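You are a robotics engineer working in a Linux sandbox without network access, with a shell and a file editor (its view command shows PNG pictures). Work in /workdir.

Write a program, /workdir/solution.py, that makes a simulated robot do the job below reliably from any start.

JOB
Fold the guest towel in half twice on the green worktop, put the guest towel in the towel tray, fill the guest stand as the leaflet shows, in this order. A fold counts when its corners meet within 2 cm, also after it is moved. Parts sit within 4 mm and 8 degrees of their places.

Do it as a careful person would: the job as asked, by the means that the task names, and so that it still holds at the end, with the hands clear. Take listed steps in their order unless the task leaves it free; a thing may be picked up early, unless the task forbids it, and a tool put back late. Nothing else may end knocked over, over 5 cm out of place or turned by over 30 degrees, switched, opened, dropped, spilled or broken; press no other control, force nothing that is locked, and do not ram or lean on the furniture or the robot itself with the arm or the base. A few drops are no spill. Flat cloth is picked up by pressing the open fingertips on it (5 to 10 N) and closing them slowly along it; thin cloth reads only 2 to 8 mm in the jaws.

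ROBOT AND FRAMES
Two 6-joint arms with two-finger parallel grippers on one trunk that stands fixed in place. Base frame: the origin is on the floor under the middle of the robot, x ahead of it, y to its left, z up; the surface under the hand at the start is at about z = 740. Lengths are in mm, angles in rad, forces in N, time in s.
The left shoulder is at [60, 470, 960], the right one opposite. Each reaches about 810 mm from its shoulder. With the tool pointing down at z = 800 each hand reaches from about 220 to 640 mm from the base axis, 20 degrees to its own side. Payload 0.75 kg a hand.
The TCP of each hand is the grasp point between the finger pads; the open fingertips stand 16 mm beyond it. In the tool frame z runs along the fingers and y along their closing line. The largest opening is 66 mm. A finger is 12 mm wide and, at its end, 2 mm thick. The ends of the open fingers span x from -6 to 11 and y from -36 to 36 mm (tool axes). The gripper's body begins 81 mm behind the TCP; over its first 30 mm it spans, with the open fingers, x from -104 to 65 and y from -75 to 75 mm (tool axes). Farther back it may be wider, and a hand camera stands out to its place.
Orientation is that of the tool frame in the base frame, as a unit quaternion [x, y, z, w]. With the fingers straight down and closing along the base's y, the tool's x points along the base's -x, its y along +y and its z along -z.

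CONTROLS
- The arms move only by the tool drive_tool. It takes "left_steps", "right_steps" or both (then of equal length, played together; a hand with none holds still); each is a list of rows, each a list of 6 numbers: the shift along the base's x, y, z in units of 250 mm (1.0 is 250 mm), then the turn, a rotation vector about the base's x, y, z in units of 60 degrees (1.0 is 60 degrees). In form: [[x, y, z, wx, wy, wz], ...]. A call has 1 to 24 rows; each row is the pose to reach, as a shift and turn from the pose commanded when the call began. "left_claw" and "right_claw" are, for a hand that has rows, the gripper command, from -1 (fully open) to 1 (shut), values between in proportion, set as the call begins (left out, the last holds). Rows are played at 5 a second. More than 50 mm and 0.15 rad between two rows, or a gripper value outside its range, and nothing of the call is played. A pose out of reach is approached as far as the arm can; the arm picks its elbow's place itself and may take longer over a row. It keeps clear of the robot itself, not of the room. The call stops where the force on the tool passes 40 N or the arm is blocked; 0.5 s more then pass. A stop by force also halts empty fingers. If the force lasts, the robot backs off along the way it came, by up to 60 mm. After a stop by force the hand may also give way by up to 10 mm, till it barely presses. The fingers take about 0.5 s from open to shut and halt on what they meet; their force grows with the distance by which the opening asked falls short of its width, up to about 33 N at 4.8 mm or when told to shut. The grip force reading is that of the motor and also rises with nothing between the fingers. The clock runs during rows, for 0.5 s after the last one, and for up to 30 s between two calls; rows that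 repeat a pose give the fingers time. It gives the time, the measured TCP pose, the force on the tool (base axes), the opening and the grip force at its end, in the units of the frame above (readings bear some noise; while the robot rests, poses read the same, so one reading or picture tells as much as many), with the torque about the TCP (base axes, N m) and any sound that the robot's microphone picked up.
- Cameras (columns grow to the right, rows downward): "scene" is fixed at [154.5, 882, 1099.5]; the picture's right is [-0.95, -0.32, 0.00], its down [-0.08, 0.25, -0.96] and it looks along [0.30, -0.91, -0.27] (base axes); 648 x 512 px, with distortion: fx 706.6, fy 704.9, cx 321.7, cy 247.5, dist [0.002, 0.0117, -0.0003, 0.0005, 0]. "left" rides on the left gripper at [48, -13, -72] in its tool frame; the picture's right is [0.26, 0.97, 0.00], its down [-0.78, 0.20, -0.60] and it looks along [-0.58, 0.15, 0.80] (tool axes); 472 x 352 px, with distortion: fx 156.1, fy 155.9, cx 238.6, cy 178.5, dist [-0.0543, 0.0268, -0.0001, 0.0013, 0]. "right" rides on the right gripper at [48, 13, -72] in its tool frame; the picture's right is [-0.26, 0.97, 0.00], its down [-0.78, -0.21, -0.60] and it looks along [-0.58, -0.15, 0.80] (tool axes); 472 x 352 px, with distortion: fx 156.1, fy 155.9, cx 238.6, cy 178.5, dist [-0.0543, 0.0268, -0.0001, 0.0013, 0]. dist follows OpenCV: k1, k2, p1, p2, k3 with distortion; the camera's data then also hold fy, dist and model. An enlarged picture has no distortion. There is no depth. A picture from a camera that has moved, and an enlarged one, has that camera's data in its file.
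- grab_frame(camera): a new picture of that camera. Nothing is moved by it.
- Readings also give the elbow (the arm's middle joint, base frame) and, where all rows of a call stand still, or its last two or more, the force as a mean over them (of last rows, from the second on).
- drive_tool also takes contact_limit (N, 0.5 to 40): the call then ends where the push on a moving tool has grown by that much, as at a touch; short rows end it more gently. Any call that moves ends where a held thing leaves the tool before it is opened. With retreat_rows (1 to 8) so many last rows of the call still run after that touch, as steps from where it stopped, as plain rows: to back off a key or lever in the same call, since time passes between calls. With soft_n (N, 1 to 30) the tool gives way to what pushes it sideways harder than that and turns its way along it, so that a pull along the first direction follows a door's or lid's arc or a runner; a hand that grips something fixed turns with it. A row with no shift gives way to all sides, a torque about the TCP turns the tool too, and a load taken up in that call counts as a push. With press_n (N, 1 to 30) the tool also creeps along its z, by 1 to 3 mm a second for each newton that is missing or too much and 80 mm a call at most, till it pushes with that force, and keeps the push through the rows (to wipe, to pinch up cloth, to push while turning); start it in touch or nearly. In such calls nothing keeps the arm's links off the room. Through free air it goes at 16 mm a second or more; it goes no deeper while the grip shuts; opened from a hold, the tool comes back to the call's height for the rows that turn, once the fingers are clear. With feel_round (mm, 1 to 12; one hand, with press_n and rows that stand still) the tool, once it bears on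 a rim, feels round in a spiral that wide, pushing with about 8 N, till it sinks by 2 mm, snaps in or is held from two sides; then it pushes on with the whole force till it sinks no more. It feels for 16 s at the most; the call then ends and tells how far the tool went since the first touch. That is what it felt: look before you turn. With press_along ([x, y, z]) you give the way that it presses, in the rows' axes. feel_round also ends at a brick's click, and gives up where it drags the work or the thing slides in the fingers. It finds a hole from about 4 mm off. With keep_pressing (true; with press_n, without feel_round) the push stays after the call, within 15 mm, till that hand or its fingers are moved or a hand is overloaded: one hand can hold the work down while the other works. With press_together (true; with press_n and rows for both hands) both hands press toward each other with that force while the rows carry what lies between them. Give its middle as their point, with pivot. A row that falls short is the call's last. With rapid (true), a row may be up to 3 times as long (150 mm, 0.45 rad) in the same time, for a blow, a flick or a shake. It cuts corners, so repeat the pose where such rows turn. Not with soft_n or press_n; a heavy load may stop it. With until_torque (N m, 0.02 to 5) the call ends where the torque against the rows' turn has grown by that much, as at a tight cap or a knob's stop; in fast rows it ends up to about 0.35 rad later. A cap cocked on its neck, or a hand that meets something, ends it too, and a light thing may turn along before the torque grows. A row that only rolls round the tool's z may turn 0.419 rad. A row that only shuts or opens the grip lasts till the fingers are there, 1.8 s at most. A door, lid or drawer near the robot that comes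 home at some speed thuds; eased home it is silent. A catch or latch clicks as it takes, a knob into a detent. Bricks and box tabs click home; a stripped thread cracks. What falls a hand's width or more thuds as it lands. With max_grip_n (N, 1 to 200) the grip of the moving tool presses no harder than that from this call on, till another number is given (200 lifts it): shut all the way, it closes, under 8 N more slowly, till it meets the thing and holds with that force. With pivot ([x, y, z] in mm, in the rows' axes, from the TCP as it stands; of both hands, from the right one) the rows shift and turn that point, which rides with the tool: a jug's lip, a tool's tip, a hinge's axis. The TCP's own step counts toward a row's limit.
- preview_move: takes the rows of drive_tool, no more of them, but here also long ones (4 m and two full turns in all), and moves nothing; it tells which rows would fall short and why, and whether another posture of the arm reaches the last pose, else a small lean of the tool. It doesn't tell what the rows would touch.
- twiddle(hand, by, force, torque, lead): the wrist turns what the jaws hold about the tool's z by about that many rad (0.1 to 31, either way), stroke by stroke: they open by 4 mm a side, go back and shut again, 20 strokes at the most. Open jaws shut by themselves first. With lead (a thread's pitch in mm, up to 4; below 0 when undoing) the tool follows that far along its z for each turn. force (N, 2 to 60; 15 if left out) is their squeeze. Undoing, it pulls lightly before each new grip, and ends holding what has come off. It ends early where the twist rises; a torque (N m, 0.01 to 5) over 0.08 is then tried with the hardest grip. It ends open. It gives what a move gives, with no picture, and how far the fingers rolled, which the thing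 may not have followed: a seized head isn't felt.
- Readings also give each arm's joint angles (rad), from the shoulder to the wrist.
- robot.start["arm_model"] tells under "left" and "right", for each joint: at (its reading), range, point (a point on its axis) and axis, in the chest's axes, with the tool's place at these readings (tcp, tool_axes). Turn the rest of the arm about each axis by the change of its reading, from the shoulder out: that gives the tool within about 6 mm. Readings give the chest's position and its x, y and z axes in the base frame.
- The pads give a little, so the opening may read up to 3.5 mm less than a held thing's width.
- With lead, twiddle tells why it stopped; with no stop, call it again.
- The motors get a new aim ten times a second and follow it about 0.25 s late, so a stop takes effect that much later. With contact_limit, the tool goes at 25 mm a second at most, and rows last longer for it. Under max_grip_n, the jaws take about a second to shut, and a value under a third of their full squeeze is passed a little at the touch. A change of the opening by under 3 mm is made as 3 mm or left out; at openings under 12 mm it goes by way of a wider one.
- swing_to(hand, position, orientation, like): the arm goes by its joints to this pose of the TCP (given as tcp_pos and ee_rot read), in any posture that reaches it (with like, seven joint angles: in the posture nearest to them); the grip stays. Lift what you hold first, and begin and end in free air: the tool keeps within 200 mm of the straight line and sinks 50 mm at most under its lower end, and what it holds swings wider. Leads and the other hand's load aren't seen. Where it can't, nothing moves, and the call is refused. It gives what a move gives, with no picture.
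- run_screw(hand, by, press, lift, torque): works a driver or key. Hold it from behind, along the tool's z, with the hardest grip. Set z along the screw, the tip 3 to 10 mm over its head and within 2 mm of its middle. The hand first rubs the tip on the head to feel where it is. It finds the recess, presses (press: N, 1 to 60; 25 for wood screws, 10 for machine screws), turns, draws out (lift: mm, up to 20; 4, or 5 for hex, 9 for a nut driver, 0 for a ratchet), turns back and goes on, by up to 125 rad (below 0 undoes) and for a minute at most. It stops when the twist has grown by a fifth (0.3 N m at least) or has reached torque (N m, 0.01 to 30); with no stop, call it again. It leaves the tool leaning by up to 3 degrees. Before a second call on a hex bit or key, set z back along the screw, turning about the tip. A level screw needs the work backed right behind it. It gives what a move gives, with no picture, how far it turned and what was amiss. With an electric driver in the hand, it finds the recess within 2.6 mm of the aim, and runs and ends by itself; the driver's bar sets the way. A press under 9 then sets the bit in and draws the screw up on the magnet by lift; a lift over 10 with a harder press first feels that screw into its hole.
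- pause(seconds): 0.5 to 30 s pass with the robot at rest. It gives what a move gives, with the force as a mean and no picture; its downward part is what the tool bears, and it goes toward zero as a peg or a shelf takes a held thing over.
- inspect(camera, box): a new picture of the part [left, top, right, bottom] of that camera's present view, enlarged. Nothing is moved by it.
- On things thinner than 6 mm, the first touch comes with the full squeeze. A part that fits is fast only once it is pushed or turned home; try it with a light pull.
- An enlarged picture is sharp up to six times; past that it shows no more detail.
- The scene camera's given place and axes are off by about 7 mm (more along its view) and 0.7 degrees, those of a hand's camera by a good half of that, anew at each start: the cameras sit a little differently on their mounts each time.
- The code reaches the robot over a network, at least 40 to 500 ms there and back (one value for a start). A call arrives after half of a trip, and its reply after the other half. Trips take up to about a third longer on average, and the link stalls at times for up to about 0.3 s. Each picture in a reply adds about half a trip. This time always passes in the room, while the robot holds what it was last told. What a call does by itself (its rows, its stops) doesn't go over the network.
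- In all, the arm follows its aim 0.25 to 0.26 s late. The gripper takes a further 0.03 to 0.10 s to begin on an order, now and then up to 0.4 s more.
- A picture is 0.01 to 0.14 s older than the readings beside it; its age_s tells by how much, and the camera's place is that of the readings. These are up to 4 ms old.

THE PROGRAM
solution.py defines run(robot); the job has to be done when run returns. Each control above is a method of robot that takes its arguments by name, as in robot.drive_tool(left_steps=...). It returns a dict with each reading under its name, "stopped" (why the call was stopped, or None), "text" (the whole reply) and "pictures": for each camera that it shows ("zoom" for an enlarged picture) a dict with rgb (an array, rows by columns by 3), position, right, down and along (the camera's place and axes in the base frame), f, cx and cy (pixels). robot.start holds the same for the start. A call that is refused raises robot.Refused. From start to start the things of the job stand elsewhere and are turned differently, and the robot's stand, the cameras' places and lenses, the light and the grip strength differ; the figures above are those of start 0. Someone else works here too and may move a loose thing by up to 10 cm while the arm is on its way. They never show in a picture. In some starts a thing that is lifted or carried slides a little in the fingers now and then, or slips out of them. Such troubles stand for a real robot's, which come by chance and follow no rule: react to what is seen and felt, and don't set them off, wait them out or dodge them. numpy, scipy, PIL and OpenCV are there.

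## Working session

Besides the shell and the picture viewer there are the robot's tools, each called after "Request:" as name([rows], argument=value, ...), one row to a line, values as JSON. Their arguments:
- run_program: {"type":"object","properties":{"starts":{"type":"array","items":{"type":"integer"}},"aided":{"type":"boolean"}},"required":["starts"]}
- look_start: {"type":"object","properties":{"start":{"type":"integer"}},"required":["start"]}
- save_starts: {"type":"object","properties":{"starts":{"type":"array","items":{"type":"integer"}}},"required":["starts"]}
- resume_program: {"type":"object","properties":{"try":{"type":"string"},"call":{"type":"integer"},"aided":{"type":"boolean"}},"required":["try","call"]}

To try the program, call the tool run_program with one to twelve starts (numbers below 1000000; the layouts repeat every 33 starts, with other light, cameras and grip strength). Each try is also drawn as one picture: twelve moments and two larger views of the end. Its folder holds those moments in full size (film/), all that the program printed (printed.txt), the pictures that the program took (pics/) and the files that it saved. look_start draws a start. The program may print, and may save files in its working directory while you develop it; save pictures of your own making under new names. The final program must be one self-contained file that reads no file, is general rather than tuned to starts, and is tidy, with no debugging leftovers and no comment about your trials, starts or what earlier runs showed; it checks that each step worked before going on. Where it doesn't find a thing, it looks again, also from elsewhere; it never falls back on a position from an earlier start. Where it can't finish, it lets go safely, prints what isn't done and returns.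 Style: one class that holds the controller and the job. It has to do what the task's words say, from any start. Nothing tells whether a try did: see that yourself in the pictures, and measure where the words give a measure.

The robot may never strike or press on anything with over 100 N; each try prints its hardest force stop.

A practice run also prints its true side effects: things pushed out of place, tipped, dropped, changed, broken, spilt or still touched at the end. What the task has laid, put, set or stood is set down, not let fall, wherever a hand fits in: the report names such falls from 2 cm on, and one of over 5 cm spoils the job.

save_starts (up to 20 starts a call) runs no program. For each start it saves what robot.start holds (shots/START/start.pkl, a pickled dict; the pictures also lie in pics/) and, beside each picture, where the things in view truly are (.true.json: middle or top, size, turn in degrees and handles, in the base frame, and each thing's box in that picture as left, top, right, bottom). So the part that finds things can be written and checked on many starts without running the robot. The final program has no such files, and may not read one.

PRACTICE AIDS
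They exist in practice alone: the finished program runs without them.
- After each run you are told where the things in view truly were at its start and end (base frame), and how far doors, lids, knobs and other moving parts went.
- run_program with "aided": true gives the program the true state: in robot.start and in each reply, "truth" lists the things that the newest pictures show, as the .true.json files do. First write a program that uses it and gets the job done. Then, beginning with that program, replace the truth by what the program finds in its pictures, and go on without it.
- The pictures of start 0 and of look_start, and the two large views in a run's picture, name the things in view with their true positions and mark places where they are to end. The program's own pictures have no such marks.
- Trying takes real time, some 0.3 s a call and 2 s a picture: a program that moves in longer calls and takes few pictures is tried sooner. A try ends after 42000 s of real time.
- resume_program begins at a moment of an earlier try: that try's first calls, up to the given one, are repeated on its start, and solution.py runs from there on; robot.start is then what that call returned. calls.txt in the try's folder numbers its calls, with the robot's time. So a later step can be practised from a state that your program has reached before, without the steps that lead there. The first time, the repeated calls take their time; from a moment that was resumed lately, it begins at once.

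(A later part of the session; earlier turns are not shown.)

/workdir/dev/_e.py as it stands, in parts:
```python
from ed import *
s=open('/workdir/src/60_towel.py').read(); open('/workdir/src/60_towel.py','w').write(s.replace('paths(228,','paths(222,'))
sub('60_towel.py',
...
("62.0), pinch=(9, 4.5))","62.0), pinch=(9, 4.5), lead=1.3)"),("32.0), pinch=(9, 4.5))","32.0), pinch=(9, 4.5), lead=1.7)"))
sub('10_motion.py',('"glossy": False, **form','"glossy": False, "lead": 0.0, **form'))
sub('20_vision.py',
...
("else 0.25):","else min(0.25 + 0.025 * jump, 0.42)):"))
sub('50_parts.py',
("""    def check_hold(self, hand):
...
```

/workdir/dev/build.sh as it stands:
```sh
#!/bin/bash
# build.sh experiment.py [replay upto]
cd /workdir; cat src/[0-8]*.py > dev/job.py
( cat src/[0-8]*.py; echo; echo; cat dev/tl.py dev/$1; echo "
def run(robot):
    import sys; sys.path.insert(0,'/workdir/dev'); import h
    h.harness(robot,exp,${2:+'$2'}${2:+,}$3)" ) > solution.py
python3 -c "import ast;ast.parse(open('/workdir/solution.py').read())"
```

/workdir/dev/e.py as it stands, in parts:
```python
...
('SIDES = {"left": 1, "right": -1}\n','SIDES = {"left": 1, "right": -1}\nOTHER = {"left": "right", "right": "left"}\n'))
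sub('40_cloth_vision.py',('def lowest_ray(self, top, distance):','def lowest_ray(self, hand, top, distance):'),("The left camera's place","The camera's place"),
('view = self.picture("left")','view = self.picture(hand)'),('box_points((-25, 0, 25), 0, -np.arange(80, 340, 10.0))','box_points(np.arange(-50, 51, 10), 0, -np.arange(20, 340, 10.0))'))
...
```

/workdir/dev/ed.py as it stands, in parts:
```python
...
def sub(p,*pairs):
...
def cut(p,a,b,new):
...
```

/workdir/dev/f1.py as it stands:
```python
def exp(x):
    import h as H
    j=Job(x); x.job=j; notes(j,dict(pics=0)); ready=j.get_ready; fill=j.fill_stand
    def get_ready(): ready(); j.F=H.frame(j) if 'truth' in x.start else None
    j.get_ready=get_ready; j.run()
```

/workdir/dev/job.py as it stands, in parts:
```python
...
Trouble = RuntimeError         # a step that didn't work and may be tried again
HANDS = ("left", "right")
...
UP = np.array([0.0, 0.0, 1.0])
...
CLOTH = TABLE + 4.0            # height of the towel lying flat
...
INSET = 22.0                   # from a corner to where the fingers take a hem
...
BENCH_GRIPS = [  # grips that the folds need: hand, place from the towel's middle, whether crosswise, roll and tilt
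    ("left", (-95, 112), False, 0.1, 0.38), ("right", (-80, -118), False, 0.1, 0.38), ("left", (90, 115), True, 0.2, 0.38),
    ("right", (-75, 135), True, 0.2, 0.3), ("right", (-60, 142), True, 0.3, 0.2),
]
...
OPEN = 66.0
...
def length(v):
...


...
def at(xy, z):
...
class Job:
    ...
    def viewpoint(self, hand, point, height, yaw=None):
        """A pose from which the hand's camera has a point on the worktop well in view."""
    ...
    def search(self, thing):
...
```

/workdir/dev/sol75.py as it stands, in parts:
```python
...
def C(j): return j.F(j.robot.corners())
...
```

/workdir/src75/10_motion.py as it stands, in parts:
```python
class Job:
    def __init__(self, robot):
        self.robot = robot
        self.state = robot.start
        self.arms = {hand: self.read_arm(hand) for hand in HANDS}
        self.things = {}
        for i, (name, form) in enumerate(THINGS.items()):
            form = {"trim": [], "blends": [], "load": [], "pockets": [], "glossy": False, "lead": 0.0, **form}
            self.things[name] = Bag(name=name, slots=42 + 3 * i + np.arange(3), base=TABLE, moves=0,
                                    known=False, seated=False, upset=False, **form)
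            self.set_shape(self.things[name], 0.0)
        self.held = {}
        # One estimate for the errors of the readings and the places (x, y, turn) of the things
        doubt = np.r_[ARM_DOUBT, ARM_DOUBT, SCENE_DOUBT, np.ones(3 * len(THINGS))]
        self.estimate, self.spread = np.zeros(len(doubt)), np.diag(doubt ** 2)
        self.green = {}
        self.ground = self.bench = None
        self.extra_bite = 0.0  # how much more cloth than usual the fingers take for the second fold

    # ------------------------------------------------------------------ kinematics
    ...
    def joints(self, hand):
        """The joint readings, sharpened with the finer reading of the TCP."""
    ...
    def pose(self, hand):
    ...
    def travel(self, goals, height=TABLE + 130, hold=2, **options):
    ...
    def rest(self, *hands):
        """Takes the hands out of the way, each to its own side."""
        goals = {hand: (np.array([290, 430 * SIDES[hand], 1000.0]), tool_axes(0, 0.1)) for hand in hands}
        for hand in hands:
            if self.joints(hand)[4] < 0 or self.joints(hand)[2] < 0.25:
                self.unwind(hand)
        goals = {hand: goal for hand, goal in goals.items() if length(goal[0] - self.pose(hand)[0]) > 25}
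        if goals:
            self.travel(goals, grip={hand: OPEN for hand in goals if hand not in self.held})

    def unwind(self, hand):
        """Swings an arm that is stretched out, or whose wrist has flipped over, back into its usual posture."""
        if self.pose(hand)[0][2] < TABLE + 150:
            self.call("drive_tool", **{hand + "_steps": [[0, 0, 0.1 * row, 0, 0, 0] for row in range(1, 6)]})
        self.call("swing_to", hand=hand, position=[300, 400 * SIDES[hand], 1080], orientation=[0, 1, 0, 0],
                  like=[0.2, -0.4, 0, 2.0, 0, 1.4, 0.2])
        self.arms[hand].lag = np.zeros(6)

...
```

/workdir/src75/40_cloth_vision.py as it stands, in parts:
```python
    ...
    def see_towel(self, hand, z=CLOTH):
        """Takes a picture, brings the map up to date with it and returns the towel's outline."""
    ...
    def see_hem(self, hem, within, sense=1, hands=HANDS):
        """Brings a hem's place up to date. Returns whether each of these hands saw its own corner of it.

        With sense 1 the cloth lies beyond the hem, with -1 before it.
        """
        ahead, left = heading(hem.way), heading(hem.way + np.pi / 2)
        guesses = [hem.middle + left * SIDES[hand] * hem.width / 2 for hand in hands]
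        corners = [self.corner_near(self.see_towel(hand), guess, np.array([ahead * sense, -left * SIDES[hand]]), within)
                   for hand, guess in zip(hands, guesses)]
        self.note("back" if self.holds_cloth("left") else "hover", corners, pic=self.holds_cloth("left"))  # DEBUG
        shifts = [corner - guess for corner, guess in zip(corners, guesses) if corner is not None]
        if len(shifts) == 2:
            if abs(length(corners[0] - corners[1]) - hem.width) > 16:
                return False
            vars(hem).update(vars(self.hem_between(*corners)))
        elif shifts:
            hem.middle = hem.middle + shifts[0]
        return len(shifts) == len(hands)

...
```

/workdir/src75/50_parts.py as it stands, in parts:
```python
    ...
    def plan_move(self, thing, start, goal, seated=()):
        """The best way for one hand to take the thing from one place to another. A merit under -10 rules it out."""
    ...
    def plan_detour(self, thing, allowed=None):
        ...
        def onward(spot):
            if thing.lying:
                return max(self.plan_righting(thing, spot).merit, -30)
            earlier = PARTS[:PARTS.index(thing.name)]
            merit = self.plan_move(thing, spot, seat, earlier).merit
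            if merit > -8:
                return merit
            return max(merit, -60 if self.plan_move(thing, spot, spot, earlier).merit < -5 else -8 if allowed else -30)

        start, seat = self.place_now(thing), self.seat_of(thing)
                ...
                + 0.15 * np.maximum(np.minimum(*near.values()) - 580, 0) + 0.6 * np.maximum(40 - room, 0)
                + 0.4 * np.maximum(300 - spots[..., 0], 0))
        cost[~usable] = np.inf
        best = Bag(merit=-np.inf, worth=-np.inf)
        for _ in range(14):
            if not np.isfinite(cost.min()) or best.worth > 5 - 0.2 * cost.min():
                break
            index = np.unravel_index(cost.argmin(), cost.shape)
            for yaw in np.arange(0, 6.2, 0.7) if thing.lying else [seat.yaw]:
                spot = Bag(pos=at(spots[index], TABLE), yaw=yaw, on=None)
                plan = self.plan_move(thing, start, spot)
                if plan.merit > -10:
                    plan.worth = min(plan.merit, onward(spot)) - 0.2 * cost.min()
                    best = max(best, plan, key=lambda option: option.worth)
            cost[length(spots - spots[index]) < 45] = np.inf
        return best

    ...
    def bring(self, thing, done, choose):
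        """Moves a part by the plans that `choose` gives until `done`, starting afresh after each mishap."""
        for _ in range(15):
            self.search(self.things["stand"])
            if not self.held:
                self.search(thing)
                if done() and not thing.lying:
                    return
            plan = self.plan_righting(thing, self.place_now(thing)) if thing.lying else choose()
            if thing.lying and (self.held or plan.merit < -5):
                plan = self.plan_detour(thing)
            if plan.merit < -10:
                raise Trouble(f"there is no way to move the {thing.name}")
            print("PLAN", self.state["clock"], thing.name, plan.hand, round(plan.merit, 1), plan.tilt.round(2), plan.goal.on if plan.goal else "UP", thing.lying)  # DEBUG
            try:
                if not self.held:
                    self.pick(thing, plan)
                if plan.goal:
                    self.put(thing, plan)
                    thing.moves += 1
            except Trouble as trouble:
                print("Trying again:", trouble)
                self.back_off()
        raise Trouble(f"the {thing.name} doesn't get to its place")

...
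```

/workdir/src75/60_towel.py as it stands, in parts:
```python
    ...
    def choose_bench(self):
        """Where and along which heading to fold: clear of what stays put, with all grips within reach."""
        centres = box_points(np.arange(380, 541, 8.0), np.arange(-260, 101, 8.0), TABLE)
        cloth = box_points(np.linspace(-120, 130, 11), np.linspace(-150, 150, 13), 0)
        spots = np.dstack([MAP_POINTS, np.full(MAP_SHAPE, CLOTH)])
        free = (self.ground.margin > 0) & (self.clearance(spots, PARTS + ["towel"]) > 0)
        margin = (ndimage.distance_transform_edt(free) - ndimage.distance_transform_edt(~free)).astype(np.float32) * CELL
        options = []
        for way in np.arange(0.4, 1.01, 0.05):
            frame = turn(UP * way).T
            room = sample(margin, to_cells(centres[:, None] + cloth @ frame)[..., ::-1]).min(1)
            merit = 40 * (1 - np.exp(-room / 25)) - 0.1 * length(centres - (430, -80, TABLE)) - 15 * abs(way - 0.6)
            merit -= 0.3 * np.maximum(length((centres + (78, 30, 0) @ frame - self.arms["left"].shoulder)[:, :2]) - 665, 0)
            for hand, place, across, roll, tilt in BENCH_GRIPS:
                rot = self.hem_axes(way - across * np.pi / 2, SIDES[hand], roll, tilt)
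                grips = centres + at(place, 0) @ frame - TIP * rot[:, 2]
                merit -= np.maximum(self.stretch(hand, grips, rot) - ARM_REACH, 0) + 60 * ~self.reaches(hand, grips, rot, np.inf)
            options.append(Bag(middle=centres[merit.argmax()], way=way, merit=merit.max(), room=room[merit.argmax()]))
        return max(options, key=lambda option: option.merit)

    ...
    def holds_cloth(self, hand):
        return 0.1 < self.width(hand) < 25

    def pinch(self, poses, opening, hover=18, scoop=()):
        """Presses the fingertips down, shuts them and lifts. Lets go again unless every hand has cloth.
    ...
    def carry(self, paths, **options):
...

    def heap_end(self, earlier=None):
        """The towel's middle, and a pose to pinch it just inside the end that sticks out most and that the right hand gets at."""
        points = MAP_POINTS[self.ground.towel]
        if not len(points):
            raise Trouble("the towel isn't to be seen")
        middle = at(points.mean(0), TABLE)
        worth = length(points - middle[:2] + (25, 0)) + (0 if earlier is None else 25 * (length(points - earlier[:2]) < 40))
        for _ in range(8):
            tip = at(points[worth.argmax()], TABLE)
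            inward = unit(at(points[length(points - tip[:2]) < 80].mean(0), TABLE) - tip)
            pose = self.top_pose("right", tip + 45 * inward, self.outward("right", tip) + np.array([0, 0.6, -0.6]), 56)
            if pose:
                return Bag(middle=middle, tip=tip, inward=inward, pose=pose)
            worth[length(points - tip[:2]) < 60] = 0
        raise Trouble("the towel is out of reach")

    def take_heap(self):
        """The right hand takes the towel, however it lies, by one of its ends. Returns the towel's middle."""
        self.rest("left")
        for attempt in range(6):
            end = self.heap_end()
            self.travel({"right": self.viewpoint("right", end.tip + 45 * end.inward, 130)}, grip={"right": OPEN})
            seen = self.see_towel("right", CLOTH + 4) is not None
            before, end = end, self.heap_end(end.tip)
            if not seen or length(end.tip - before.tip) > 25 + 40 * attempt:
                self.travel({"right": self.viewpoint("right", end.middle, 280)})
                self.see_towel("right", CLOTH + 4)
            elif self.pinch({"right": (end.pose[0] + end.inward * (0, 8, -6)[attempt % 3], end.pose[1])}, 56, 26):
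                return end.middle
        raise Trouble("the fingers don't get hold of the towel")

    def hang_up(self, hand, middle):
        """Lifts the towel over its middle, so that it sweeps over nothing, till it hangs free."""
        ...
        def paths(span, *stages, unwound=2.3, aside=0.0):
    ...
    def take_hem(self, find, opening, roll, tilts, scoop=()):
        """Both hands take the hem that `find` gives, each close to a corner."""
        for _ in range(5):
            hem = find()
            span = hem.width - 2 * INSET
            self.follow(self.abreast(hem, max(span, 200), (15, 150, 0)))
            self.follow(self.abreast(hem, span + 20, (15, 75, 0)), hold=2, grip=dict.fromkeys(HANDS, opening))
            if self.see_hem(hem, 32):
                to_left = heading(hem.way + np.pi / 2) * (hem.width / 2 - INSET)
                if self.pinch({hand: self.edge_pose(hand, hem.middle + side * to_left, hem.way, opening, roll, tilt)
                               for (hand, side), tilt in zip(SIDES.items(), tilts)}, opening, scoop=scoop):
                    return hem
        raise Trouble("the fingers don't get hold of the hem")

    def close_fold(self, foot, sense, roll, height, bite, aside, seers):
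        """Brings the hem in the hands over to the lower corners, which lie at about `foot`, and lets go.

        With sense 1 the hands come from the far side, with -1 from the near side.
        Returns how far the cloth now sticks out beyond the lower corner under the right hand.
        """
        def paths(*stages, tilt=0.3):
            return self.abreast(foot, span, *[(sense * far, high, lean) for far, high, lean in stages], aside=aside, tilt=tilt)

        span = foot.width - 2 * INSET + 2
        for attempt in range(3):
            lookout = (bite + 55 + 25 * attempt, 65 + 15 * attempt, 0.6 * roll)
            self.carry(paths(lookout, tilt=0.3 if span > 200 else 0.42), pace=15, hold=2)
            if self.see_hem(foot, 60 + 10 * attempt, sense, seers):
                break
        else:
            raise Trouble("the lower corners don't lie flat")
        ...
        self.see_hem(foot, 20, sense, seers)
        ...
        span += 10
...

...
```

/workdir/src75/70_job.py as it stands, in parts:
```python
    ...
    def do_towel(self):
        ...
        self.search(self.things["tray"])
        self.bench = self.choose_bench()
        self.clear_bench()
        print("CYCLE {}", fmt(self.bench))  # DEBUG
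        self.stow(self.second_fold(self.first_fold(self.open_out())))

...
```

```bash
cd /workdir/dev; python3 - <<'E'
from ed import *
sub('50_parts.py',
('''            if merit > -8:
                return merit
            return max(merit, -60 if self.plan_move(thing, spot, spot, earlier).merit < -5 else -8 if allowed else -30)
''','''            if merit < -8 and self.plan_move(thing, spot, spot, earlier).merit < -3:
                return -np.inf
            return max(merit, -8 if allowed else -30)
'''),
("if thing.lying else [seat.yaw]:","if thing.lying else seat.yaw + np.array([0, -1, 1] if thing.turns else [0]):"))
cut('60_towel.py','''        self.rest("left")
        for attempt in range(6):''','''        raise Trouble("the fingers don't get hold of the towel")''','''        self.rest("left")
        end = self.heap_end()
        for attempt in range(6):
            self.travel({"right": self.viewpoint("right", end.tip + 45 * end.inward, 130)}, grip={"right": OPEN})
            seen = self.see_towel("right", CLOTH + 4) is not None
            before, end = end, self.heap_end(end.tip, 25 + 20 * attempt)
            if (seen and length(end.tip - before.tip) < 25 + 20 * attempt
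                    and self.pinch({"right": (end.pose[0] + end.inward * (0, 8, -6)[attempt % 3], end.pose[1])}, 56, 26)):
                return end.middle
            if not seen or attempt % 2 == 0:
                self.travel({"right": self.viewpoint("right", end.middle, 280)})
                self.see_towel("right", CLOTH + 4)
                end = self.heap_end()
''')
sub('60_towel.py',
('''    def heap_end(self, earlier=None):
        """The towel's middle, and a pose to pinch it just inside the end that sticks out most and that the right hand gets at."""
''','''    def heap_end(self, earlier=UP, head_start=0.0):
        """The towel's middle, and a pose to pinch it just inside the end that sticks out most and that the right hand gets at.

        An end that was chosen earlier counts as sticking out by `head_start` more.
        """
'''),
("(0 if earlier is None else 25 * (length(points - earlier[:2]) < 40))","head_start * (length(points - earlier[:2]) < 40)"),
("def heap_end(self, earlier=UP,","def heap_end(self, earlier=(0, 0),"),
('''        span = foot.width - 2 * INSET + 2
        for attempt in range(3):
            lookout = (bite + 55 + 25 * attempt, 65 + 15 * attempt, 0.6 * roll)
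            self.carry(paths(lookout, tilt=0.3 if span > 200 else 0.42), pace=15, hold=2)
            if self.see_hem(foot, 60 + 10 * attempt, sense, seers):
                break
''','''        span, short = foot.width - 2 * INSET + 2, 55
        for attempt in range(4):
            self.carry(paths((bite + short, max(32 + 0.6 * short, 60), 0.6 * roll), tilt=0.3 if span > 200 else 0.42), pace=15, hold=2)
            seen = self.see_hem(foot, 60 + 10 * attempt, sense, seers)
            if seen == len(seers):
                break
            short = 25 if seen and short > 25 else min(short + 25, 105)
'''),
("if self.see_hem(hem, 32):","if self.see_hem(hem, 32) == len(HANDS):"),
('''        """Where and along which heading to fold: clear of what stays put, with all grips within reach."""''',
'''        """Where and along which heading to fold: clear of what stays put, all grips within reach, not quite as before."""'''),
('''            for hand, place, across, roll, tilt in BENCH_GRIPS:''','''            for tried in self.benches:
                merit -= 5 * np.exp(-(length(centres - tried.middle) / 20) ** 2 - ((way - tried.way) / 0.12) ** 2)
            for hand, place, across, roll, tilt in BENCH_GRIPS:'''))
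sub('40_cloth_vision.py',("Returns whether each of these hands saw its own corner of it.","Returns how many of these hands saw their own corner of it."),
("                return False\n            vars(hem)","                return 0\n            vars(hem)"),("return len(shifts) == len(hands)","return len(shifts)"))
sub('10_motion.py',("        self.ground = self.bench = None\n","        self.ground = self.bench = None\n        self.benches = []      # where the towel has been tried\n"))
sub('70_job.py',("        self.bench = self.choose_bench()\n","        self.bench = self.choose_bench()\n        self.benches.append(self.bench)\n"))
E
./build.sh f1.py; python3 t1.py 2>&1 | cut -c1-200 | grep -v -- -inf; grep -v 'sunk\| tip ' ../runs/075_start216/out.txt | cut -c1-170 | head -60;  python3 jl.py 75_216:70:75 75_216:228:236 | cut -c1-200
```

```text
[[415,-178,740],[614,-202,740],[-0.97,0.25,0]]
True 22465
[[419,-173,740],[562,50,740],[0.19,-0.98,0]]
  try [571,5.9,740] True
   [[538,-5.6,740],[442,444,740],0,-35,left,0.77,0]
   [[538,-5.6,740],[618,444,740],0,-136,left,0.77,0]
   [[538,-5.6,740],[618,444,740],0,3.4,left,0.77,0]
   [[618,444,740],[473,205,748],1,12,left,0.33,0]
   [[538,-5.6,740],[314,476,740],0,-29,left,0.77,0]
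   [[538,-5.6,740],[314,476,740],0,7.4,left,0.77,0]
   [[314,476,740],[473,205,748],1,13,left,0.33,0]
[7.4,6.2,[314,476,740]] [499,211,740]
{pos=[635,157,740] yaw=1.6 on=None} [500,211,740]
PLAN 27.8 tumbler left 13.5 0.33 None False
  STOP 34 row 6 (left hand): the held thing left the tool; the commanded p
Trying again: stopped in row 6 (left hand): the held thing left the tool; the commanded pose is now the measured one
   either 37 tumbler 0.0 [[0.45,[741,22,0]],[0.79,[335,-38,2.5]],[-1,None],[-1,None]]
   either 38 tumbler 1.57 [[0.7,[337,-33,0]],[0.79,[356,-8.9,-0.66]],[-1,None],[-1,None]]
PLAN 52.2 tumbler right 6.4 0.22 None True
   either 41 tumbler 1.57 [[0.62,[333,-31,0]],[0.89,[354,-8.0,-0.66]],[-1,None],[-1,None]]
   either 43 tumbler 1.57 [[0.56,[335,-37,0]],[0.86,[353,-9.6,-0.62]],[-1,None],[-1,None]]
PLAN 86.5 tumbler right 11.6 0.7 UP True
   either 60 tumbler 1.57 [[0.56,[347,62,0]],[0.8,[377,80,-1]],[-1,None],[-1,None]]
   either 62 tumbler 1.57 [[-1,None],[0.81,[380,81,-1.1]],[-1,None],[-1,None]]
PLAN 101.0 tumbler right 3.6 -0.88 None False
  SHORT 72 ["r(row 5: the arm would meet the robot's body; short by 21.0 mm and 0.017 rad)"]
  SHORT 73 ["r(row 1: the arm would meet the robot's body; short by 37.0 mm and 0.017 rad)"]
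Trying again: a pose is out of reach
PLAN 113.7 tumbler right 1.7 -0.86 None False
PLAN 135.4 tumbler left 13.5 0.33 None False
PLAN 170.1 purple miniature left 13.6 0.33 None False
PLAN 199.5 cotton pot left 10.0 0.55 None False
PLAN 233.2 pot lid right 12.8 0.33 None False
PLAN 268.8 tumbler cover right 13.2 0.33 None False
PLAN 300.1 red miniature left 13.3 0.33 None False
PLAN 336.4 soap right 4.6 0.77 None False
Trying again: the soap has turned in the fingers
PLAN 362.6 soap right 1.7 0.87 None False
CYCLE {} {mid=[436,-148,740] way=0.65 mer=-51 roo=-16}
  SHORT 232 ['r(row 18: joint 4 at its end ; short by 22.0 mm and 0.087 rad)']
  SHORT 233 ['r(row 1: joint 4 at its end ; short by 8.0 mm and 0.07 rad)']
  SHORT 234 ['r(row 1: joint 4 at its end ; short by 21.0 mm and 0.14 rad)']
  SHORT 235 ['r(row 1: joint 4 at its end ; short by 19.0 mm and 0.122 rad)']
TROUBLE 235 Mishap: a pose is out of reach
CYCLE {} {mid=[436,-148,740] way=0.65 mer=-52 roo=-16}
259 t421 pressed [[2.4,0.8,1.3]]
261 t429 pinched  r4.2{2:[-23,-24,-3]}
274 t454 took 433 l2.2{0:[6,-1,6]} r3.8{2:[-21,-23,0]}
277 t462 passed  C[[96,207,635],[127,228,438],[32,76,222],[73,279,302]]
288 t478 took 428 l2.2{0:[8,-1,5]} r1.6{2:[4,-1,-16]}
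290 t484 diagonal right C[[-73,224,309],[-124,70,149],[-217,-186,336],[-159,-78,112]]
295 t494 crown [[349,3.4],[184,6.4]] C[[135,179,82],[5,82,6],[11,-271,3],[-75,-89,5]]
299 t502 pressed [[1.1,0.5,-0.4]]
301 t510 pinched  l2.2{0:[7,1,5]} r3.8{1:[16,1,7]}
304 t520 edge  C[[-160,144,419],[-178,-96,431],[-169,-145,63],[-75,101,51]]
312 t538 dump [[[455,-317],4.0],[[375,-75],6.3],[[483,34],15],[[603,55],16],[[455,-319],1.9],[[377,-77],6.7],[[647,-161],9.2]] C[[116,114,41],[59,-111,9],[-88,-149,4],[-4
TROUBLE 312 Mishap: the towel's hem doesn't lie flat
CYCLE {} {mid=[436,-148,740] way=0.65 mer=-51 roo=-16}
332 t573 pressed [[1.8,1.1,1.1]]
334 t581 pinched  r4.5{2:[18,-15,26]}
347 t605 took 394 l1.6{0:[8,0,-2]} r4.2{2:[17,-13,28]}
350 t614 passed  C[[99,209,628],[106,261,444],[43,117,204],[111,184,291]]
361 t634 took 435 l1.6{0:[9,-1,-3]} r2.9{2:[2,-0,14]}
363 t640 diagonal right C[[-68,236,314],[-94,129,107],[-206,-177,310],[-149,-69,101]]
368 t651 crown [[195,1.5],[346,3.1],[467,9.3]] C[[138,185,87],[-25,108,4],[-5,-259,3],[-90,-70,5]]
372 t658 pressed [[0.6,1.7,0.1]]
374 t662 pinched  l1.6{0:[8,1,-3]} r3.8{1:[20,2,9]}
377 t672 edge  C[[-154,157,425],[-182,-98,430],[-172,-143,60],[-94,122,58]]
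385 t690 dump [[[282,-108],3.3],[[457,-324],3.6],[[550,78],5.5],[[279,-107],3.4],[[667,-151],6.8]] C[[120,142,11],[43,-116,9],[-91,-153,4],[-98,125,5]]
389 t694 hover [[-101,127],[-91,-154]] C[[120,142,11],[43,-116,9],[-91,-153,4],[-98,125,5]]
393 t701 pressed [[0.5,-0.7,-2.3],[1.5,0.1,-0.5]]
395 t704 pinched  l3.8{3:[17,-0,8]} r4.2{2:[18,1,7]}
397 t711 hang  C[[-146,121,31],[-157,-154,40],[-172,-144,413],[-171,126,392]]
70 r[323, 8, 909] q[1.3, 0.9, 0.8, -0.8, 1.7, -1.4] w49  
72 r[321, 7, 842] q[1.3, 1.0, 0.9, -0.8, 1.6, -1.2] w49  ["(row 5: the arm would meet the robot's body; short by 21.0 mm and 0.017 rad)"]
73 r[321, 7, 842] q[1.3, 1.0, 0.9, -0.8, 1.6, -1.2] w49  ["(row 1: the arm would meet the robot's body; short by 37.0 mm and 0.017 rad)"]
74 r[321, 3, 856] q[1.3, 1.0, 0.9, -0.8, 1.6, -1.3] w49  
75 r[330, 7, 912] q[1.1, 0.4, 1.7, -0.1, 0.4, -0.2] w49  
228 r[452, -815, 774] q[-0.5, 0.8, 1.7, 1.8, -0.8, -1.0] w51  
229 r[452, -815, 774] q[-0.5, 0.8, 1.7, 1.8, -0.8, -1.0] w63  
230 r[457, -813, 858] q[-0.5, 0.6, 1.7, 2.0, -0.8, -1.2] w63  
232 r[589, -474, 870] q[0.0, 0.6, 1.3, 3.1, -1.2, -2.9] w66  ['(row 18: joint 4 at its end (1 is at the shoulder); short by 22.0 mm and 0.087 rad)']
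233 r[595, -458, 867] q[0.1, 0.7, 1.2, 3.1, -1.2, -2.9] w66  ['(row 1: joint 4 at its end (1 is at the shoulder); short by 8.0 mm and 0.07 rad)']
234 r[599, -448, 865] q[0.1, 0.7, 1.1, 3.1, -1.2, -2.9] w66  ['(row 1: joint 4 at its end (1 is at the shoulder); short by 21.0 mm and 0.14 rad)']
235 r[600, -447, 865] q[0.1, 0.7, 1.1, 3.1, -1.2, -2.9] w66  ['(row 1: joint 4 at its end (1 is at the shoulder); short by 19.0 mm and 0.122 rad)']
236 r[603, -446, 970] q[0.1, 0.7, 0.8, 3.1, -1.6, -2.9] w66  
```

```bash
cd /workdir/dev; python3 - <<'E'
from ed import *
sub('50_parts.py',('''                    thing.moves += 1
''','''                    thing.moves += 1
                    self.rest(*[hand for hand in HANDS if self.contorted(hand)])
'''))
sub('10_motion.py',('''            if self.joints(hand)[4] < 0 or self.joints(hand)[2] < 0.25:
''','''            if self.contorted(hand):
'''),('''    def unwind(self, hand):
        """Swings an arm that is stretched out, or whose wrist has flipped over, back into its usual posture."""
''','''    def contorted(self, hand):
        """Whether the arm is stretched out, or its wrist has flipped over."""
        return self.joints(hand)[2] < 0.25 or self.joints(hand)[4] < 0

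    def unwind(self, hand):
        """Swings an arm back into its usual posture."""
'''))
E
cat jt.py; cat > je.py <<'E'
"""layer offsets from the bottom corner: after fold 1, fold 2 and in the tray, in the pack's frame"""
import sys,glob,re,json,numpy as np
R=lambda a:np.array([[np.cos(a),-np.sin(a)],[np.sin(a),np.cos(a)]])
A=[];B=[]
for r in sys.argv[1:]:
  for f in sorted(glob.glob('/workdir/runs/%03d_*/out.txt'%int(r))):
    L=open(f).read().split('\n'); k=[i for i,l in enumerate(L) if ' stowed ' in l]
    if not k: continue
    L=L[:k[-1]+1]; c=[i for i,l in enumerate(L) if l.startswith('CYCLE')][-1]; L=L[c:]
    bw=float(re.search(r'way=(\S+)',L[0])[1]); C=lambda l:np.array(json.loads(l[l.index(' C[[')+2:]),float); W=lambda l:float(re.search(r'way=(\S+)',l)[1])
    sh=[l for l in L if ' sheet ' in l]; s2=sh[-1]; st=L[-1]; o=np.argsort(C(s2)[:,2])
    rel=lambda l:(C(l)[o][1:,:2]-C(l)[o][0,:2])@R(W(l)-bw)
    e=lambda l:np.linalg.norm(C(l)[:,None,:2]-C(l)[:,:2],axis=-1).max()
    w=re.findall(r' r([\d.]+)\{',[l for l in L if ' pinched ' in l][-2])
    print(f[15:17],f[23:26],'f1',rel(sh[0])[0].round().astype(int),(rel(sh[0])[1]-rel(sh[0])[2]).round().astype(int),'w',w[0],'f2',rel(s2).round().astype(int).tolist(),'e%d'%e(s2),'tray',rel(st).round().astype(int).tolist(),'e%d'%e(st)); A.append(rel(s2)); B.append(rel(st))
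print(np.median(A,0).round(1).tolist(),np.std(A,0).round(1).tolist()); print(np.median(B,0).round(1).tolist(),np.std(B,0).round(1).tolist()); print(np.median(np.subtract(B,A),0).round(1).tolist(),np.std(np.subtract(B,A),0).round(1).tolist())
E
python3 je.py 72; python3 je.py 75
```

```text
import sys,re,glob,numpy as np
for f in sorted(glob.glob('/workdir/runs/%03d_*/out.txt'%int(sys.argv[1]))):
    L=open(f).read().split('\n'); way=''
    for i,l in enumerate(L):
        if l.startswith('CYCLE') and not way: way=l[9:]; print(f.split('/')[3],way)
        m=re.search(r'(\d+) t\d+ jut (\S+) C(.*)',l)
        if m:
            C=np.array(eval(m[3])); d=np.linalg.norm(C[:,None,:2]-C[:,:2],axis=2)
            if d.max()>150: j1=m[2]; continue
            C=C[np.argsort(C[:,2])]
            print('  ',m[1],j1[:-3]+']',m[2][:-3]+']','l0',C[0,:2],(C[1:]-C[0]).tolist(),'e%d'%d.max(),'REDO' if 'TROUBLE' in L[i+1] else '')
72 165 f1 [ 2 -8] [ -6 -13] w 4.1 f2 [[3, -9], [-7, -8], [1, 3]] e14 tray [[4, -11], [-2, -13], [-2, -3]] e13
72 167 f1 [ 2 -8] [ 0 -8] w 4.5 f2 [[0, -7], [-1, -4], [3, 7]] e14 tray [[-21, -43], [-23, -42], [-20, -31]] e48
72 168 f1 [-3 -6] [-3 -9] w 4.6 f2 [[0, -6], [-4, -10], [5, -2]] e11 tray [[3, -10], [5, -15], [5, -3]] e15
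72 169 f1 [  3 -13] [ -2 -16] w 6.7 f2 [[4, -14], [0, -4], [4, -5]] e14 tray [[6, -11], [6, -11], [5, -6]] e13
72 170 f1 [  1 -11] [  0 -10] w 4.2 f2 [[0, -7], [-1, -7], [0, 6]] e13 tray [[2, -6], [4, -7], [1, 7]] e14
72 172 f1 [-3 -5] [-3 -8] w 4.3 f2 [[-3, 1], [-1, -3], [2, 13]] e16 tray [[-4, -8], [-2, -13], [-2, 1]] e14
72 173 f1 [  3 -10] [ -2 -12] w 4.1 f2 [[0, -3], [0, -5], [3, 10]] e15 tray [[0, -7], [-7, -10], [-6, 4]] e13
72 174 f1 [-2 -5] [ 0 -8] w 4.2 f2 [[-2, -5], [-1, -6], [1, 8]] e14 tray [[-9, -36], [-9, -41], [-12, -25]] e42
72 176 f1 [ 2 -5] [ -3 -12] w 5.0 f2 [[0, -6], [-2, 1], [2, 12]] e18 tray [[2, -7], [-1, -3], [0, 7]] e13
72 177 f1 [  2 -10] [ -4 -12] w 4.2 f2 [[0, -2], [0, -3], [4, 11]] e13 tray [[2, -7], [-4, -11], [-3, 2]] e12
72 183 f1 [  0 -10] [-11 -16] w 6.0 f2 [[-2, -9], [3, -11], [19, -4]] e21 tray [[2, -11], [7, -14], [19, -9]] e20
72 187 f1 [  1 -11] [ -6 -13] w 4.7 f2 [[2, -12], [-3, -12], [1, -9]] e12 tray [[6, -11], [-1, -20], [1, -19]] e20
[[0.3, -6.6], [-0.9, -5.7], [2.4, 6.8]] [[1.9, 3.8], [2.3, 3.6], [4.7, 7.2]]
[[1.6, -10.4], [-1.3, -13.2], [-0.8, -3.1]] [[7.3, 11.7], [7.9, 12.0], [9.1, 11.9]]
[[1.5, -3.3], [1.6, -6.4], [-2.7, -6.4]] [[6.6, 12.0], [7.9, 11.9], [6.9, 11.8]]
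75 198 f1 [-1 -9] [ -5 -13] w 5.2 f2 [[-1, -8], [-5, -15], [6, -8]] e15 tray [[-2, -10], [-7, -18], [0, -13]] e19
75 199 f1 [  2 -12] [ -6 -18] w 5.7 f2 [[4, -15], [0, -13], [6, -14]] e15 tray [[6, -15], [1, -16], [5, -17]] e17
75 200 f1 [  8 -12] [ -2 -14] w 6.6 f2 [[6, -14], [3, -3], [10, 3]] e17 tray [[5, -14], [2, -4], [5, 3]] e17
75 207 f1 [  1 -12] [ -4 -11] w 4.3 f2 [[0, -10], [-3, -12], [-1, 1]] e12 tray [[-3, -11], [-6, -12], [-5, -2]] e13
75 208 f1 [  0 -15] [ -2 -15] w 4.6 f2 [[1, -14], [-10, -14], [3, -11]] e16 tray [[3, -11], [-13, -11], [-3, -12]] e17
75 209 f1 [ 0 -6] [ -4 -10] w 4.2 f2 [[-1, -4], [-5, -10], [0, 9]] e19 tray [[-1, -1], [-3, -10], [0, 7]] e17
75 216 f1 [-1 -8] [ -1 -11] w 4.2 f2 [[-3, -7], [2, -9], [1, 7]] e16 tray [[2, -7], [6, -9], [6, 7]] e16
75 219 f1 [ 3 -9] [  1 -13] w 5.4 f2 [[6, -9], [0, -12], [4, -3]] e12 tray [[3, -12], [-2, -13], [0, -5]] e13
75 220 f1 [ -1 -10] [ -3 -10] w 4.2 f2 [[-3, -3], [2, -4], [6, 12]] e17 tray [[-1, -2], [2, -3], [4, 16]] e18
75 226 f1 [  3 -12] [ -5 -15] w 4.9 f2 [[3, -12], [0, -9], [7, 1]] e13 tray [[0, -10], [-3, -10], [0, 1]] e12
75 230 f1 [-2 -8] [ -7 -10] w 4.0 f2 [[-4, -3], [0, -5], [3, 8]] e13 tray [[0, -4], [3, -7], [4, 7]] e14
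[[-0.4, -9.5], [-0.3, -9.5], [4.3, 0.9]] [[3.3, 4.2], [3.6, 3.9], [3.1, 8.3]]
[[0.1, -10.5], [-1.6, -10.5], [0.3, 1.4]] [[2.7, 4.5], [5.1, 4.4], [3.3, 9.7]]
[[0.0, -0.5], [-1.3, -0.8], [-3.8, -1.4]] [[2.6, 1.8], [2.6, 1.6], [3.5, 2.1]]
```

```bash
cd /workdir/dev; cat > jf.py <<'E'
"""what makes the sideways offset of the first fold"""
import sys,glob,re,json,numpy as np
R=lambda a:np.array([[np.cos(a),-np.sin(a)],[np.sin(a),np.cos(a)]])
C=lambda l:np.array(json.loads(l[l.index(' C[[')+2:]),float); A=[]
for r,aside in((70,-8),(72,-8),(75,-9)):
  for f in sorted(glob.glob('/workdir/runs/%03d_*/out.txt'%int(r))):
   for cyc in open(f).read().split('CYCLE')[1:]:
    L=cyc.split('\n'); bw=float(re.search(r'way=(\S+)',L[0])[1])
    k=[i for i,l in enumerate(L) if ' jut ' in l]
    if not k: continue
    L2=L[k[0]:]; L=L[:k[0]+1]; last=lambda t,upto=None:[l for l in L[:upto] if ' %s '%t in l][-1]; ip=L.index(last('pinched'))
    arg=lambda l:np.array(eval(re.search(r' (\[\S+\])',l)[1]),float)
    try: hov=last('hover',ip); H=arg(hov); Bk=arg(last('back'))
    except Exception: continue
    near=lambda P,c:[int(np.linalg.norm(c[:,:2]-p,axis=1).argmin()) for p in P]
    up=near(H,C(hov)); c=C(last('back')); lo=sorted(set(range(4))-set(up),key=lambda i:-c[i,1])
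    he=(H-C(hov)[up,:2])[:,1]; be=(Bk-c[lo,:2])[:,1]; pr=(arg(last('pressed'))[:,:2]@R(bw))[:,1]
    ins=[int(v) for v in re.findall(r'\{\d:\[(-?\d+)',last('pinched'))]
    off=lambda l:(C(l)[up]-C(l)[lo])[:,1].mean()-aside
    sh=[l for l in L2 if ' sheet ' in l]; wd=float(re.search(r'siz=\[\d+,(\d+)',sh[0])[1]) if sh else np.nan
    hw=np.arctan2(*(H[0]-H[1])); fw=np.arctan2(*(Bk[0]-Bk[1]))
    A.append([*he,*pr,*ins,*be,hw,fw,arg(last('jut'))[1]-aside,wd+aside,off(last('back')),off(last('end')),off(last('jut'))]); print(f[15:17],f[23:26],np.round(A[-1],1).tolist())
A=np.array(A); A=A[~np.isnan(A).any(1)]; N='heL heR prL prR inL inR beL beR hw fw jut wd back end fin'.split()
for n,m,s,c in zip(N,A.mean(0),A.std(0),np.corrcoef(A.T)[-1]): print(n,'%.1f %.2f r%.2f'%(m,s,c),end=' | ')
for cols in([2,3],[2,3,10,11],[10,11],[0,1,2,3,6,7],[4,5,6,7]):
    X=np.c_[A[:,cols],np.ones(len(A))]; b=np.linalg.lstsq(X,A[:,-1],None)[0]; print('\n',[N[c] for c in cols],b.round(2),(A[:,-1]-X@b).std().round(2),end='')
E
python3 jf.py | tail -12 | cut -c1-700
```

```text
75 209 [4.0, -1.0, -1.8, 0.1, 17.0, 20.0, 3.0, -1.0, 0.0, 0.0, 4.9, 285.0, -1.0, -0.5, 1.0]
75 216 [2.0, -1.0, -0.9, -0.8, 17.0, 18.0, -1.0, -3.0, -0.0, -0.0, 2.3, 290.0, -0.5, -2.0, -0.5]
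75 219 [4.0, 4.0, 1.8, -0.1, 13.0, 15.0, 3.0, 2.0, 0.0, -0.0, -0.4, 280.0, 0.5, -0.5, -2.0]
75 220 [5.0, 1.0, -1.4, -0.2, 14.0, 21.0, 3.0, -1.0, 0.2, 0.0, 2.9, 278.0, -3.5, -4.5, -1.0]
75 226 [3.0, 1.0, -0.9, 0.5, 15.0, 21.0, 1.0, -2.0, 0.1, 0.0, 0.8, 282.0, -4.5, -3.0, -4.5]
75 230 [4.0, 4.0, -1.1, -0.2, 14.0, 23.0, 4.0, 2.0, -0.1, -0.0, 3.3, 282.0, 0.5, 1.5, 0.0]
heL 3.2 1.16 r-0.01 | heR 1.6 1.71 r-0.10 | prL -1.0 1.56 r0.10 | prR -0.3 0.77 r-0.24 | inL 15.4 2.50 r-0.32 | inR 19.8 3.95 r-0.27 | beL 1.7 1.54 r0.07 | beR -0.1 2.25 r0.19 | hw 0.0 0.09 r-0.17 | fw 0.0 0.03 r-0.22 | jut 3.5 2.47 r0.80 | wd 286.6 6.99 r-0.38 | back -2.2 2.27 r0.60 | end -1.2 1.85 r0.56 | fin -1.4 2.93 r1.00 | 
 ['prL', 'prR'] [ 0.11 -0.87 -1.5 ] 2.84
 ['prL', 'prR', 'jut', 'wd'] [ 0.1   0.14  0.91 -0.1  25.06] 1.62
 ['jut', 'wd'] [ 0.89 -0.1  25.43] 1.63
 ['heL', 'heR', 'prL', 'prR', 'beL', 'beR'] [-0.3  -1.09  0.01 -0.93  0.22  0.99  0.78] 2.5
 ['inL', 'inR', 'beL', 'beR'] [-0.27 -0.27  0.05  0.35  8.13] 2.58
```

```bash
cd /workdir/dev; for r in 69 70 72; do python3 jt.py $r | grep -v start; done | sed 's/l0 \[[^]]*\]//' | sort -t, -k2 -n | cut -c1-120
```

```text
   279 [-0.45,-8.6] [3.1,3.5]  [[-3, -9, 6], [2, -11, 12], [18, -6, 18]] e21 
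   207 [-1.8,-6.9] [1.4,-1.6]  [[1, -12, 5], [-4, -12, 10], [0, -9, 21]] e12 
   1215 [0.41,-6.8] [0.11,1.9]  [[-1, -9, 6], [3, -6, 12], [4, 6, 21]] e15 
   233 [-2.7,-6.8] [0.76,-0.64]  [[2, -14, 5], [-1, -4, 12], [3, -5, 18]] e14 
   269 [-2.6,-6.8] [4.5,-2.0]  [[-1, -8, 5], [0, -7, 12], [6, 4, 22]] e13 
   233 [-1.9,-6.5] [2.3,0.66]  [[0, -3, 5], [-1, -5, 11], [4, 10, 20]] e15 
   227 [-2.9,-5.9] [3.1,0.56]  [[0, -2, 5], [0, -3, 11], [5, 10, 19]] e13 
   248 [-1.1,-5.8] [2.2,0.45]  [[2, -10, 6], [-1, -8, 11], [4, -3, 18]] e10 
   232 [-2.3,-5.5] [6.0,-1.1]  [[1, -9, 6], [-8, -7, 14], [2, 3, 22]] e14 
   455 [-1.7,-5.4] [8.6,-4.4]  [[4, -9, 6], [6, -5, 13], [6, 4, 23]] e13 REDO
   218 [-1.1,-5.2] [1.5,-7.7]  [[-4, -6, 6], [0, -15, 12], [1, -2, 26]] e15 REDO
   356 [-2.6,-5.0] [0.95,1]  [[-1, -7, 6], [-2, -7, 13], [1, 6, 19]] e13 
   256 [-1.1,-4.8] [1.6,-2.1]  [[-1, -6, 6], [-5, -9, 11], [5, -3, 24]] e11 
   862 [-0.83,-4.6] [-1.3,-1.5]  [[-2, -9, 6], [9, -16, 14], [19, -6, 27]] e21 
   483 [-6.3,-4.2] [1.1,0.97]  [[3, -9, 6], [-2, -7, 12], [5, -1, 21]] e9 
   507 [-3.3,-4.0] [3.0,1.6]  [[-3, -5, 6], [-2, -6, 14], [2, 8, 22]] e14 
   240 [-1.8,-3.9] [1.6,-1.9]  [[-3, -4, 5], [0, -9, 11], [6, 8, 19]] e18 
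   384 [-0.19,-3.6] [0.34,-1.1]  [[1, -11, 4], [-1, -7, 10], [7, 0, 20]] e12 
   419 [-0.19,-3.6] [-1.2,-13]  [[-3, -6, 5], [10, -14, 11], [18, -9, 22]] e21 REDO
   772 [-0.58,-3.6] [2.2,1.8]  [[-1, -7, 5], [-2, -3, 13], [5, 4, 19]] e12 
   210 [-0.53,-3.2] [1.9,0.77]  [[-1, -7, 5], [-2, -4, 12], [4, 7, 21]] e14 
   263 [-0.57,-3.1] [1.4,0.55]  [[-1, -4, 8], [4, -5, 13], [5, 8, 19]] e13 
   228 [-0.02,-2.9] [5.0,-5.5]  [[-2, -4, 6], [3, -13, 11], [7, 1, 18]] e14 REDO
   243 [-0.27,-2.7] [1.7,-2.0]  [[-1, -6, 5], [3, -10, 12], [2, 5, 20]] e15 
   270 [-2.0,-2.6] [2.5,-0.48]  [[-3, 1, 6], [-1, -3, 12], [4, 13, 19]] e16 
   635 [-4.6,-2.4] [1,-13]  [[0, -7, 5], [3, -20, 9], [3, -13, 25]] e20 REDO
   1615 [-6.1,-1.8] [-3.8,-3.3]  [[-1, -10, 5], [-12, -12, 15], [0, -1, 21]] e16 REDO
   1298 [-2.1,-1.7] [0.06,-7.9]  [[1, -9, 4], [-1, -17, 9], [4, -11, 27]] e17 REDO
   432 [-3.3,-1.7] [0.22,-11]  [[1, -6, 5], [2, -18, 13], [5, -8, 25]] e18 REDO
   975 [-1.6,-1.7] [4.9,0.88]  [[4, -11, 3], [-2, -9, 10], [3, -3, 20]] e11 
   266 [-2.3,-1.6] [1.2,-1.6]  [[0, -6, 6], [-2, 1, 12], [3, 12, 20]] e18 
   269 [-2.5,-1.4] [-3.8,-15]  [[-3, -3, 5], [5, -20, 12], [11, -8, 26]] e20 REDO
   193 [-1.7,-1.1] [-0.31,-15]  [[8, -6, 6], [6, -18, 12], [4, -8, 25]] e18 REDO
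   796 [-0.02,-0.56] [-0.71,-15]  [[2, -5, 5], [6, -21, 9], [5, -8, 25]] e21 REDO
   348 [-1.1,-0.47] [-2.3,-4.3]  [[4, -3, 10], [2, -4, 19], [10, 11, 29]] e17 
   222 [-2.5,-0.28] [-0.52,-14]  [[2, -7, 6], [0, -17, 12], [1, -3, 27]] e17 REDO
   270 [-0.61,-0.03] [0.63,-16]  [[-1, -4, 6], [3, -8, 12], [1, 5, 25]] e13 REDO
   323 [-2.1,0.38] [0.97,-1.2]  [[5, 1, 6], [2, -3, 11], [2, 8, 21]] e11 
   580 [0.97,0.54] [0.8,-1.9]  [[12, -5, 6], [-1, -6, 16], [2, 7, 25]] e15 
   1068 [0.03,0.69] [-0.91,-8.2]  [[3, 3, 6], [16, -14, 19], [16, 2, 24]] e21 REDO
```

```bash
cd /workdir/dev; ./build.sh f1.py; cp ../solution.py sol76.py; rm -rf ../src76; cp -r ../src ../src76; diff -r ../src75 ../src76 | grep '^>' | cut -c1-160; timeout 500 python3 lay.py | cut -d'}' -f2 | cat -n | grep '\*\|FAIL'
```

```text
>         self.benches = []      # where the towel has been tried
>             if self.contorted(hand):
>     def contorted(self, hand):
>         """Whether the arm is stretched out, or its wrist has flipped over."""
>         return self.joints(hand)[2] < 0.25 or self.joints(hand)[4] < 0
> 
>         """Swings an arm back into its usual posture."""
>         """Brings a hem's place up to date. Returns how many of these hands saw their own corner of it.
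>                 return 0
>         return len(shifts)
>             if merit < -8 and self.plan_move(thing, spot, spot, earlier).merit < -3:
>                 return -np.inf
>             return max(merit, -8 if allowed else -30)
>             for yaw in np.arange(0, 6.2, 0.7) if thing.lying else seat.yaw + np.array([0, -1, 1] if thing.turns else [0]):
>                     self.rest(*[hand for hand in HANDS if self.contorted(hand)])
>         """Where and along which heading to fold: clear of what stays put, all grips within reach, not quite as before."""
>             for tried in self.benches:
>                 merit -= 5 * np.exp(-(length(centres - tried.middle) / 20) ** 2 - ((way - tried.way) / 0.12) ** 2)
>     def heap_end(self, earlier=(0, 0), head_start=0.0):
>         """The towel's middle, and a pose to pinch it just inside the end that sticks out most and that the right hand gets at.
> 
>         An end that was chosen earlier counts as sticking out by `head_start` more.
>         """
>         worth = length(points - middle[:2] + (25, 0)) + head_start * (length(points - earlier[:2]) < 40)
>         end = self.heap_end()
>             before, end = end, self.heap_end(end.tip, 25 + 20 * attempt)
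>             if (seen and length(end.tip - before.tip) < 25 + 20 * attempt
>                     and self.pinch({"right": (end.pose[0] + end.inward * (0, 8, -6)[attempt % 3], end.pose[1])}, 56, 26)):
>                 return end.middle
>             if not seen or attempt % 2 == 0:
>                 end = self.heap_end()
>             if self.see_hem(hem, 32) == len(HANDS):
>         span, short = foot.width - 2 * INSET + 2, 55
>         for attempt in range(4):
>             self.carry(paths((bite + short, max(32 + 0.6 * short, 60), 0.6 * roll), tilt=0.3 if span > 200 else 0.42), pace=15, hold=2)
>             seen = self.see_hem(foot, 60 + 10 * attempt, sense, seers)
>             if seen == len(seers):
>             short = 25 if seen and short > 25 else min(short + 25, 105)
>         self.benches.append(self.bench)
     8	 tumL14 bluL10 cotL11 redL13 tumL12 purL11 soaR11* 7s
    11	 tumL14 bluL13 yelL10 redL11 tumL12 purL13 soaR12* 10s
    19	 tumL14 purL13 cotL9 redL10 potR12* soaR13* tumR13* 18s
    21	 bluL13 cotL13 tumL11 potL13 soaL10 redR11* 7s
    29	 cotL12 redL12 tumL12 potL13 soaR7* 5s
    33	 tumL13 yelL12 cotL12 potL12 tumL14 soaL11 bluR11* 9s
```

```bash
cd /workdir; ls; wc -l src/*.py; diff -rq src src76; cmp solution.py dev/sol76.py; ls runs | tail -3
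```

```text
dev
pics
runs
shots
solution.py
src
src37
src55
src65
src67
src70
src72
src75
src76
start0
view
   225 src/00_head.py
   284 src/10_motion.py
   431 src/20_vision.py
    91 src/30_survey.py
   157 src/40_cloth_vision.py
   318 src/50_parts.py
   544 src/60_towel.py
    67 src/70_job.py
     4 src/90_run.py
  2121 total
075_start220
075_start226
075_start230
```

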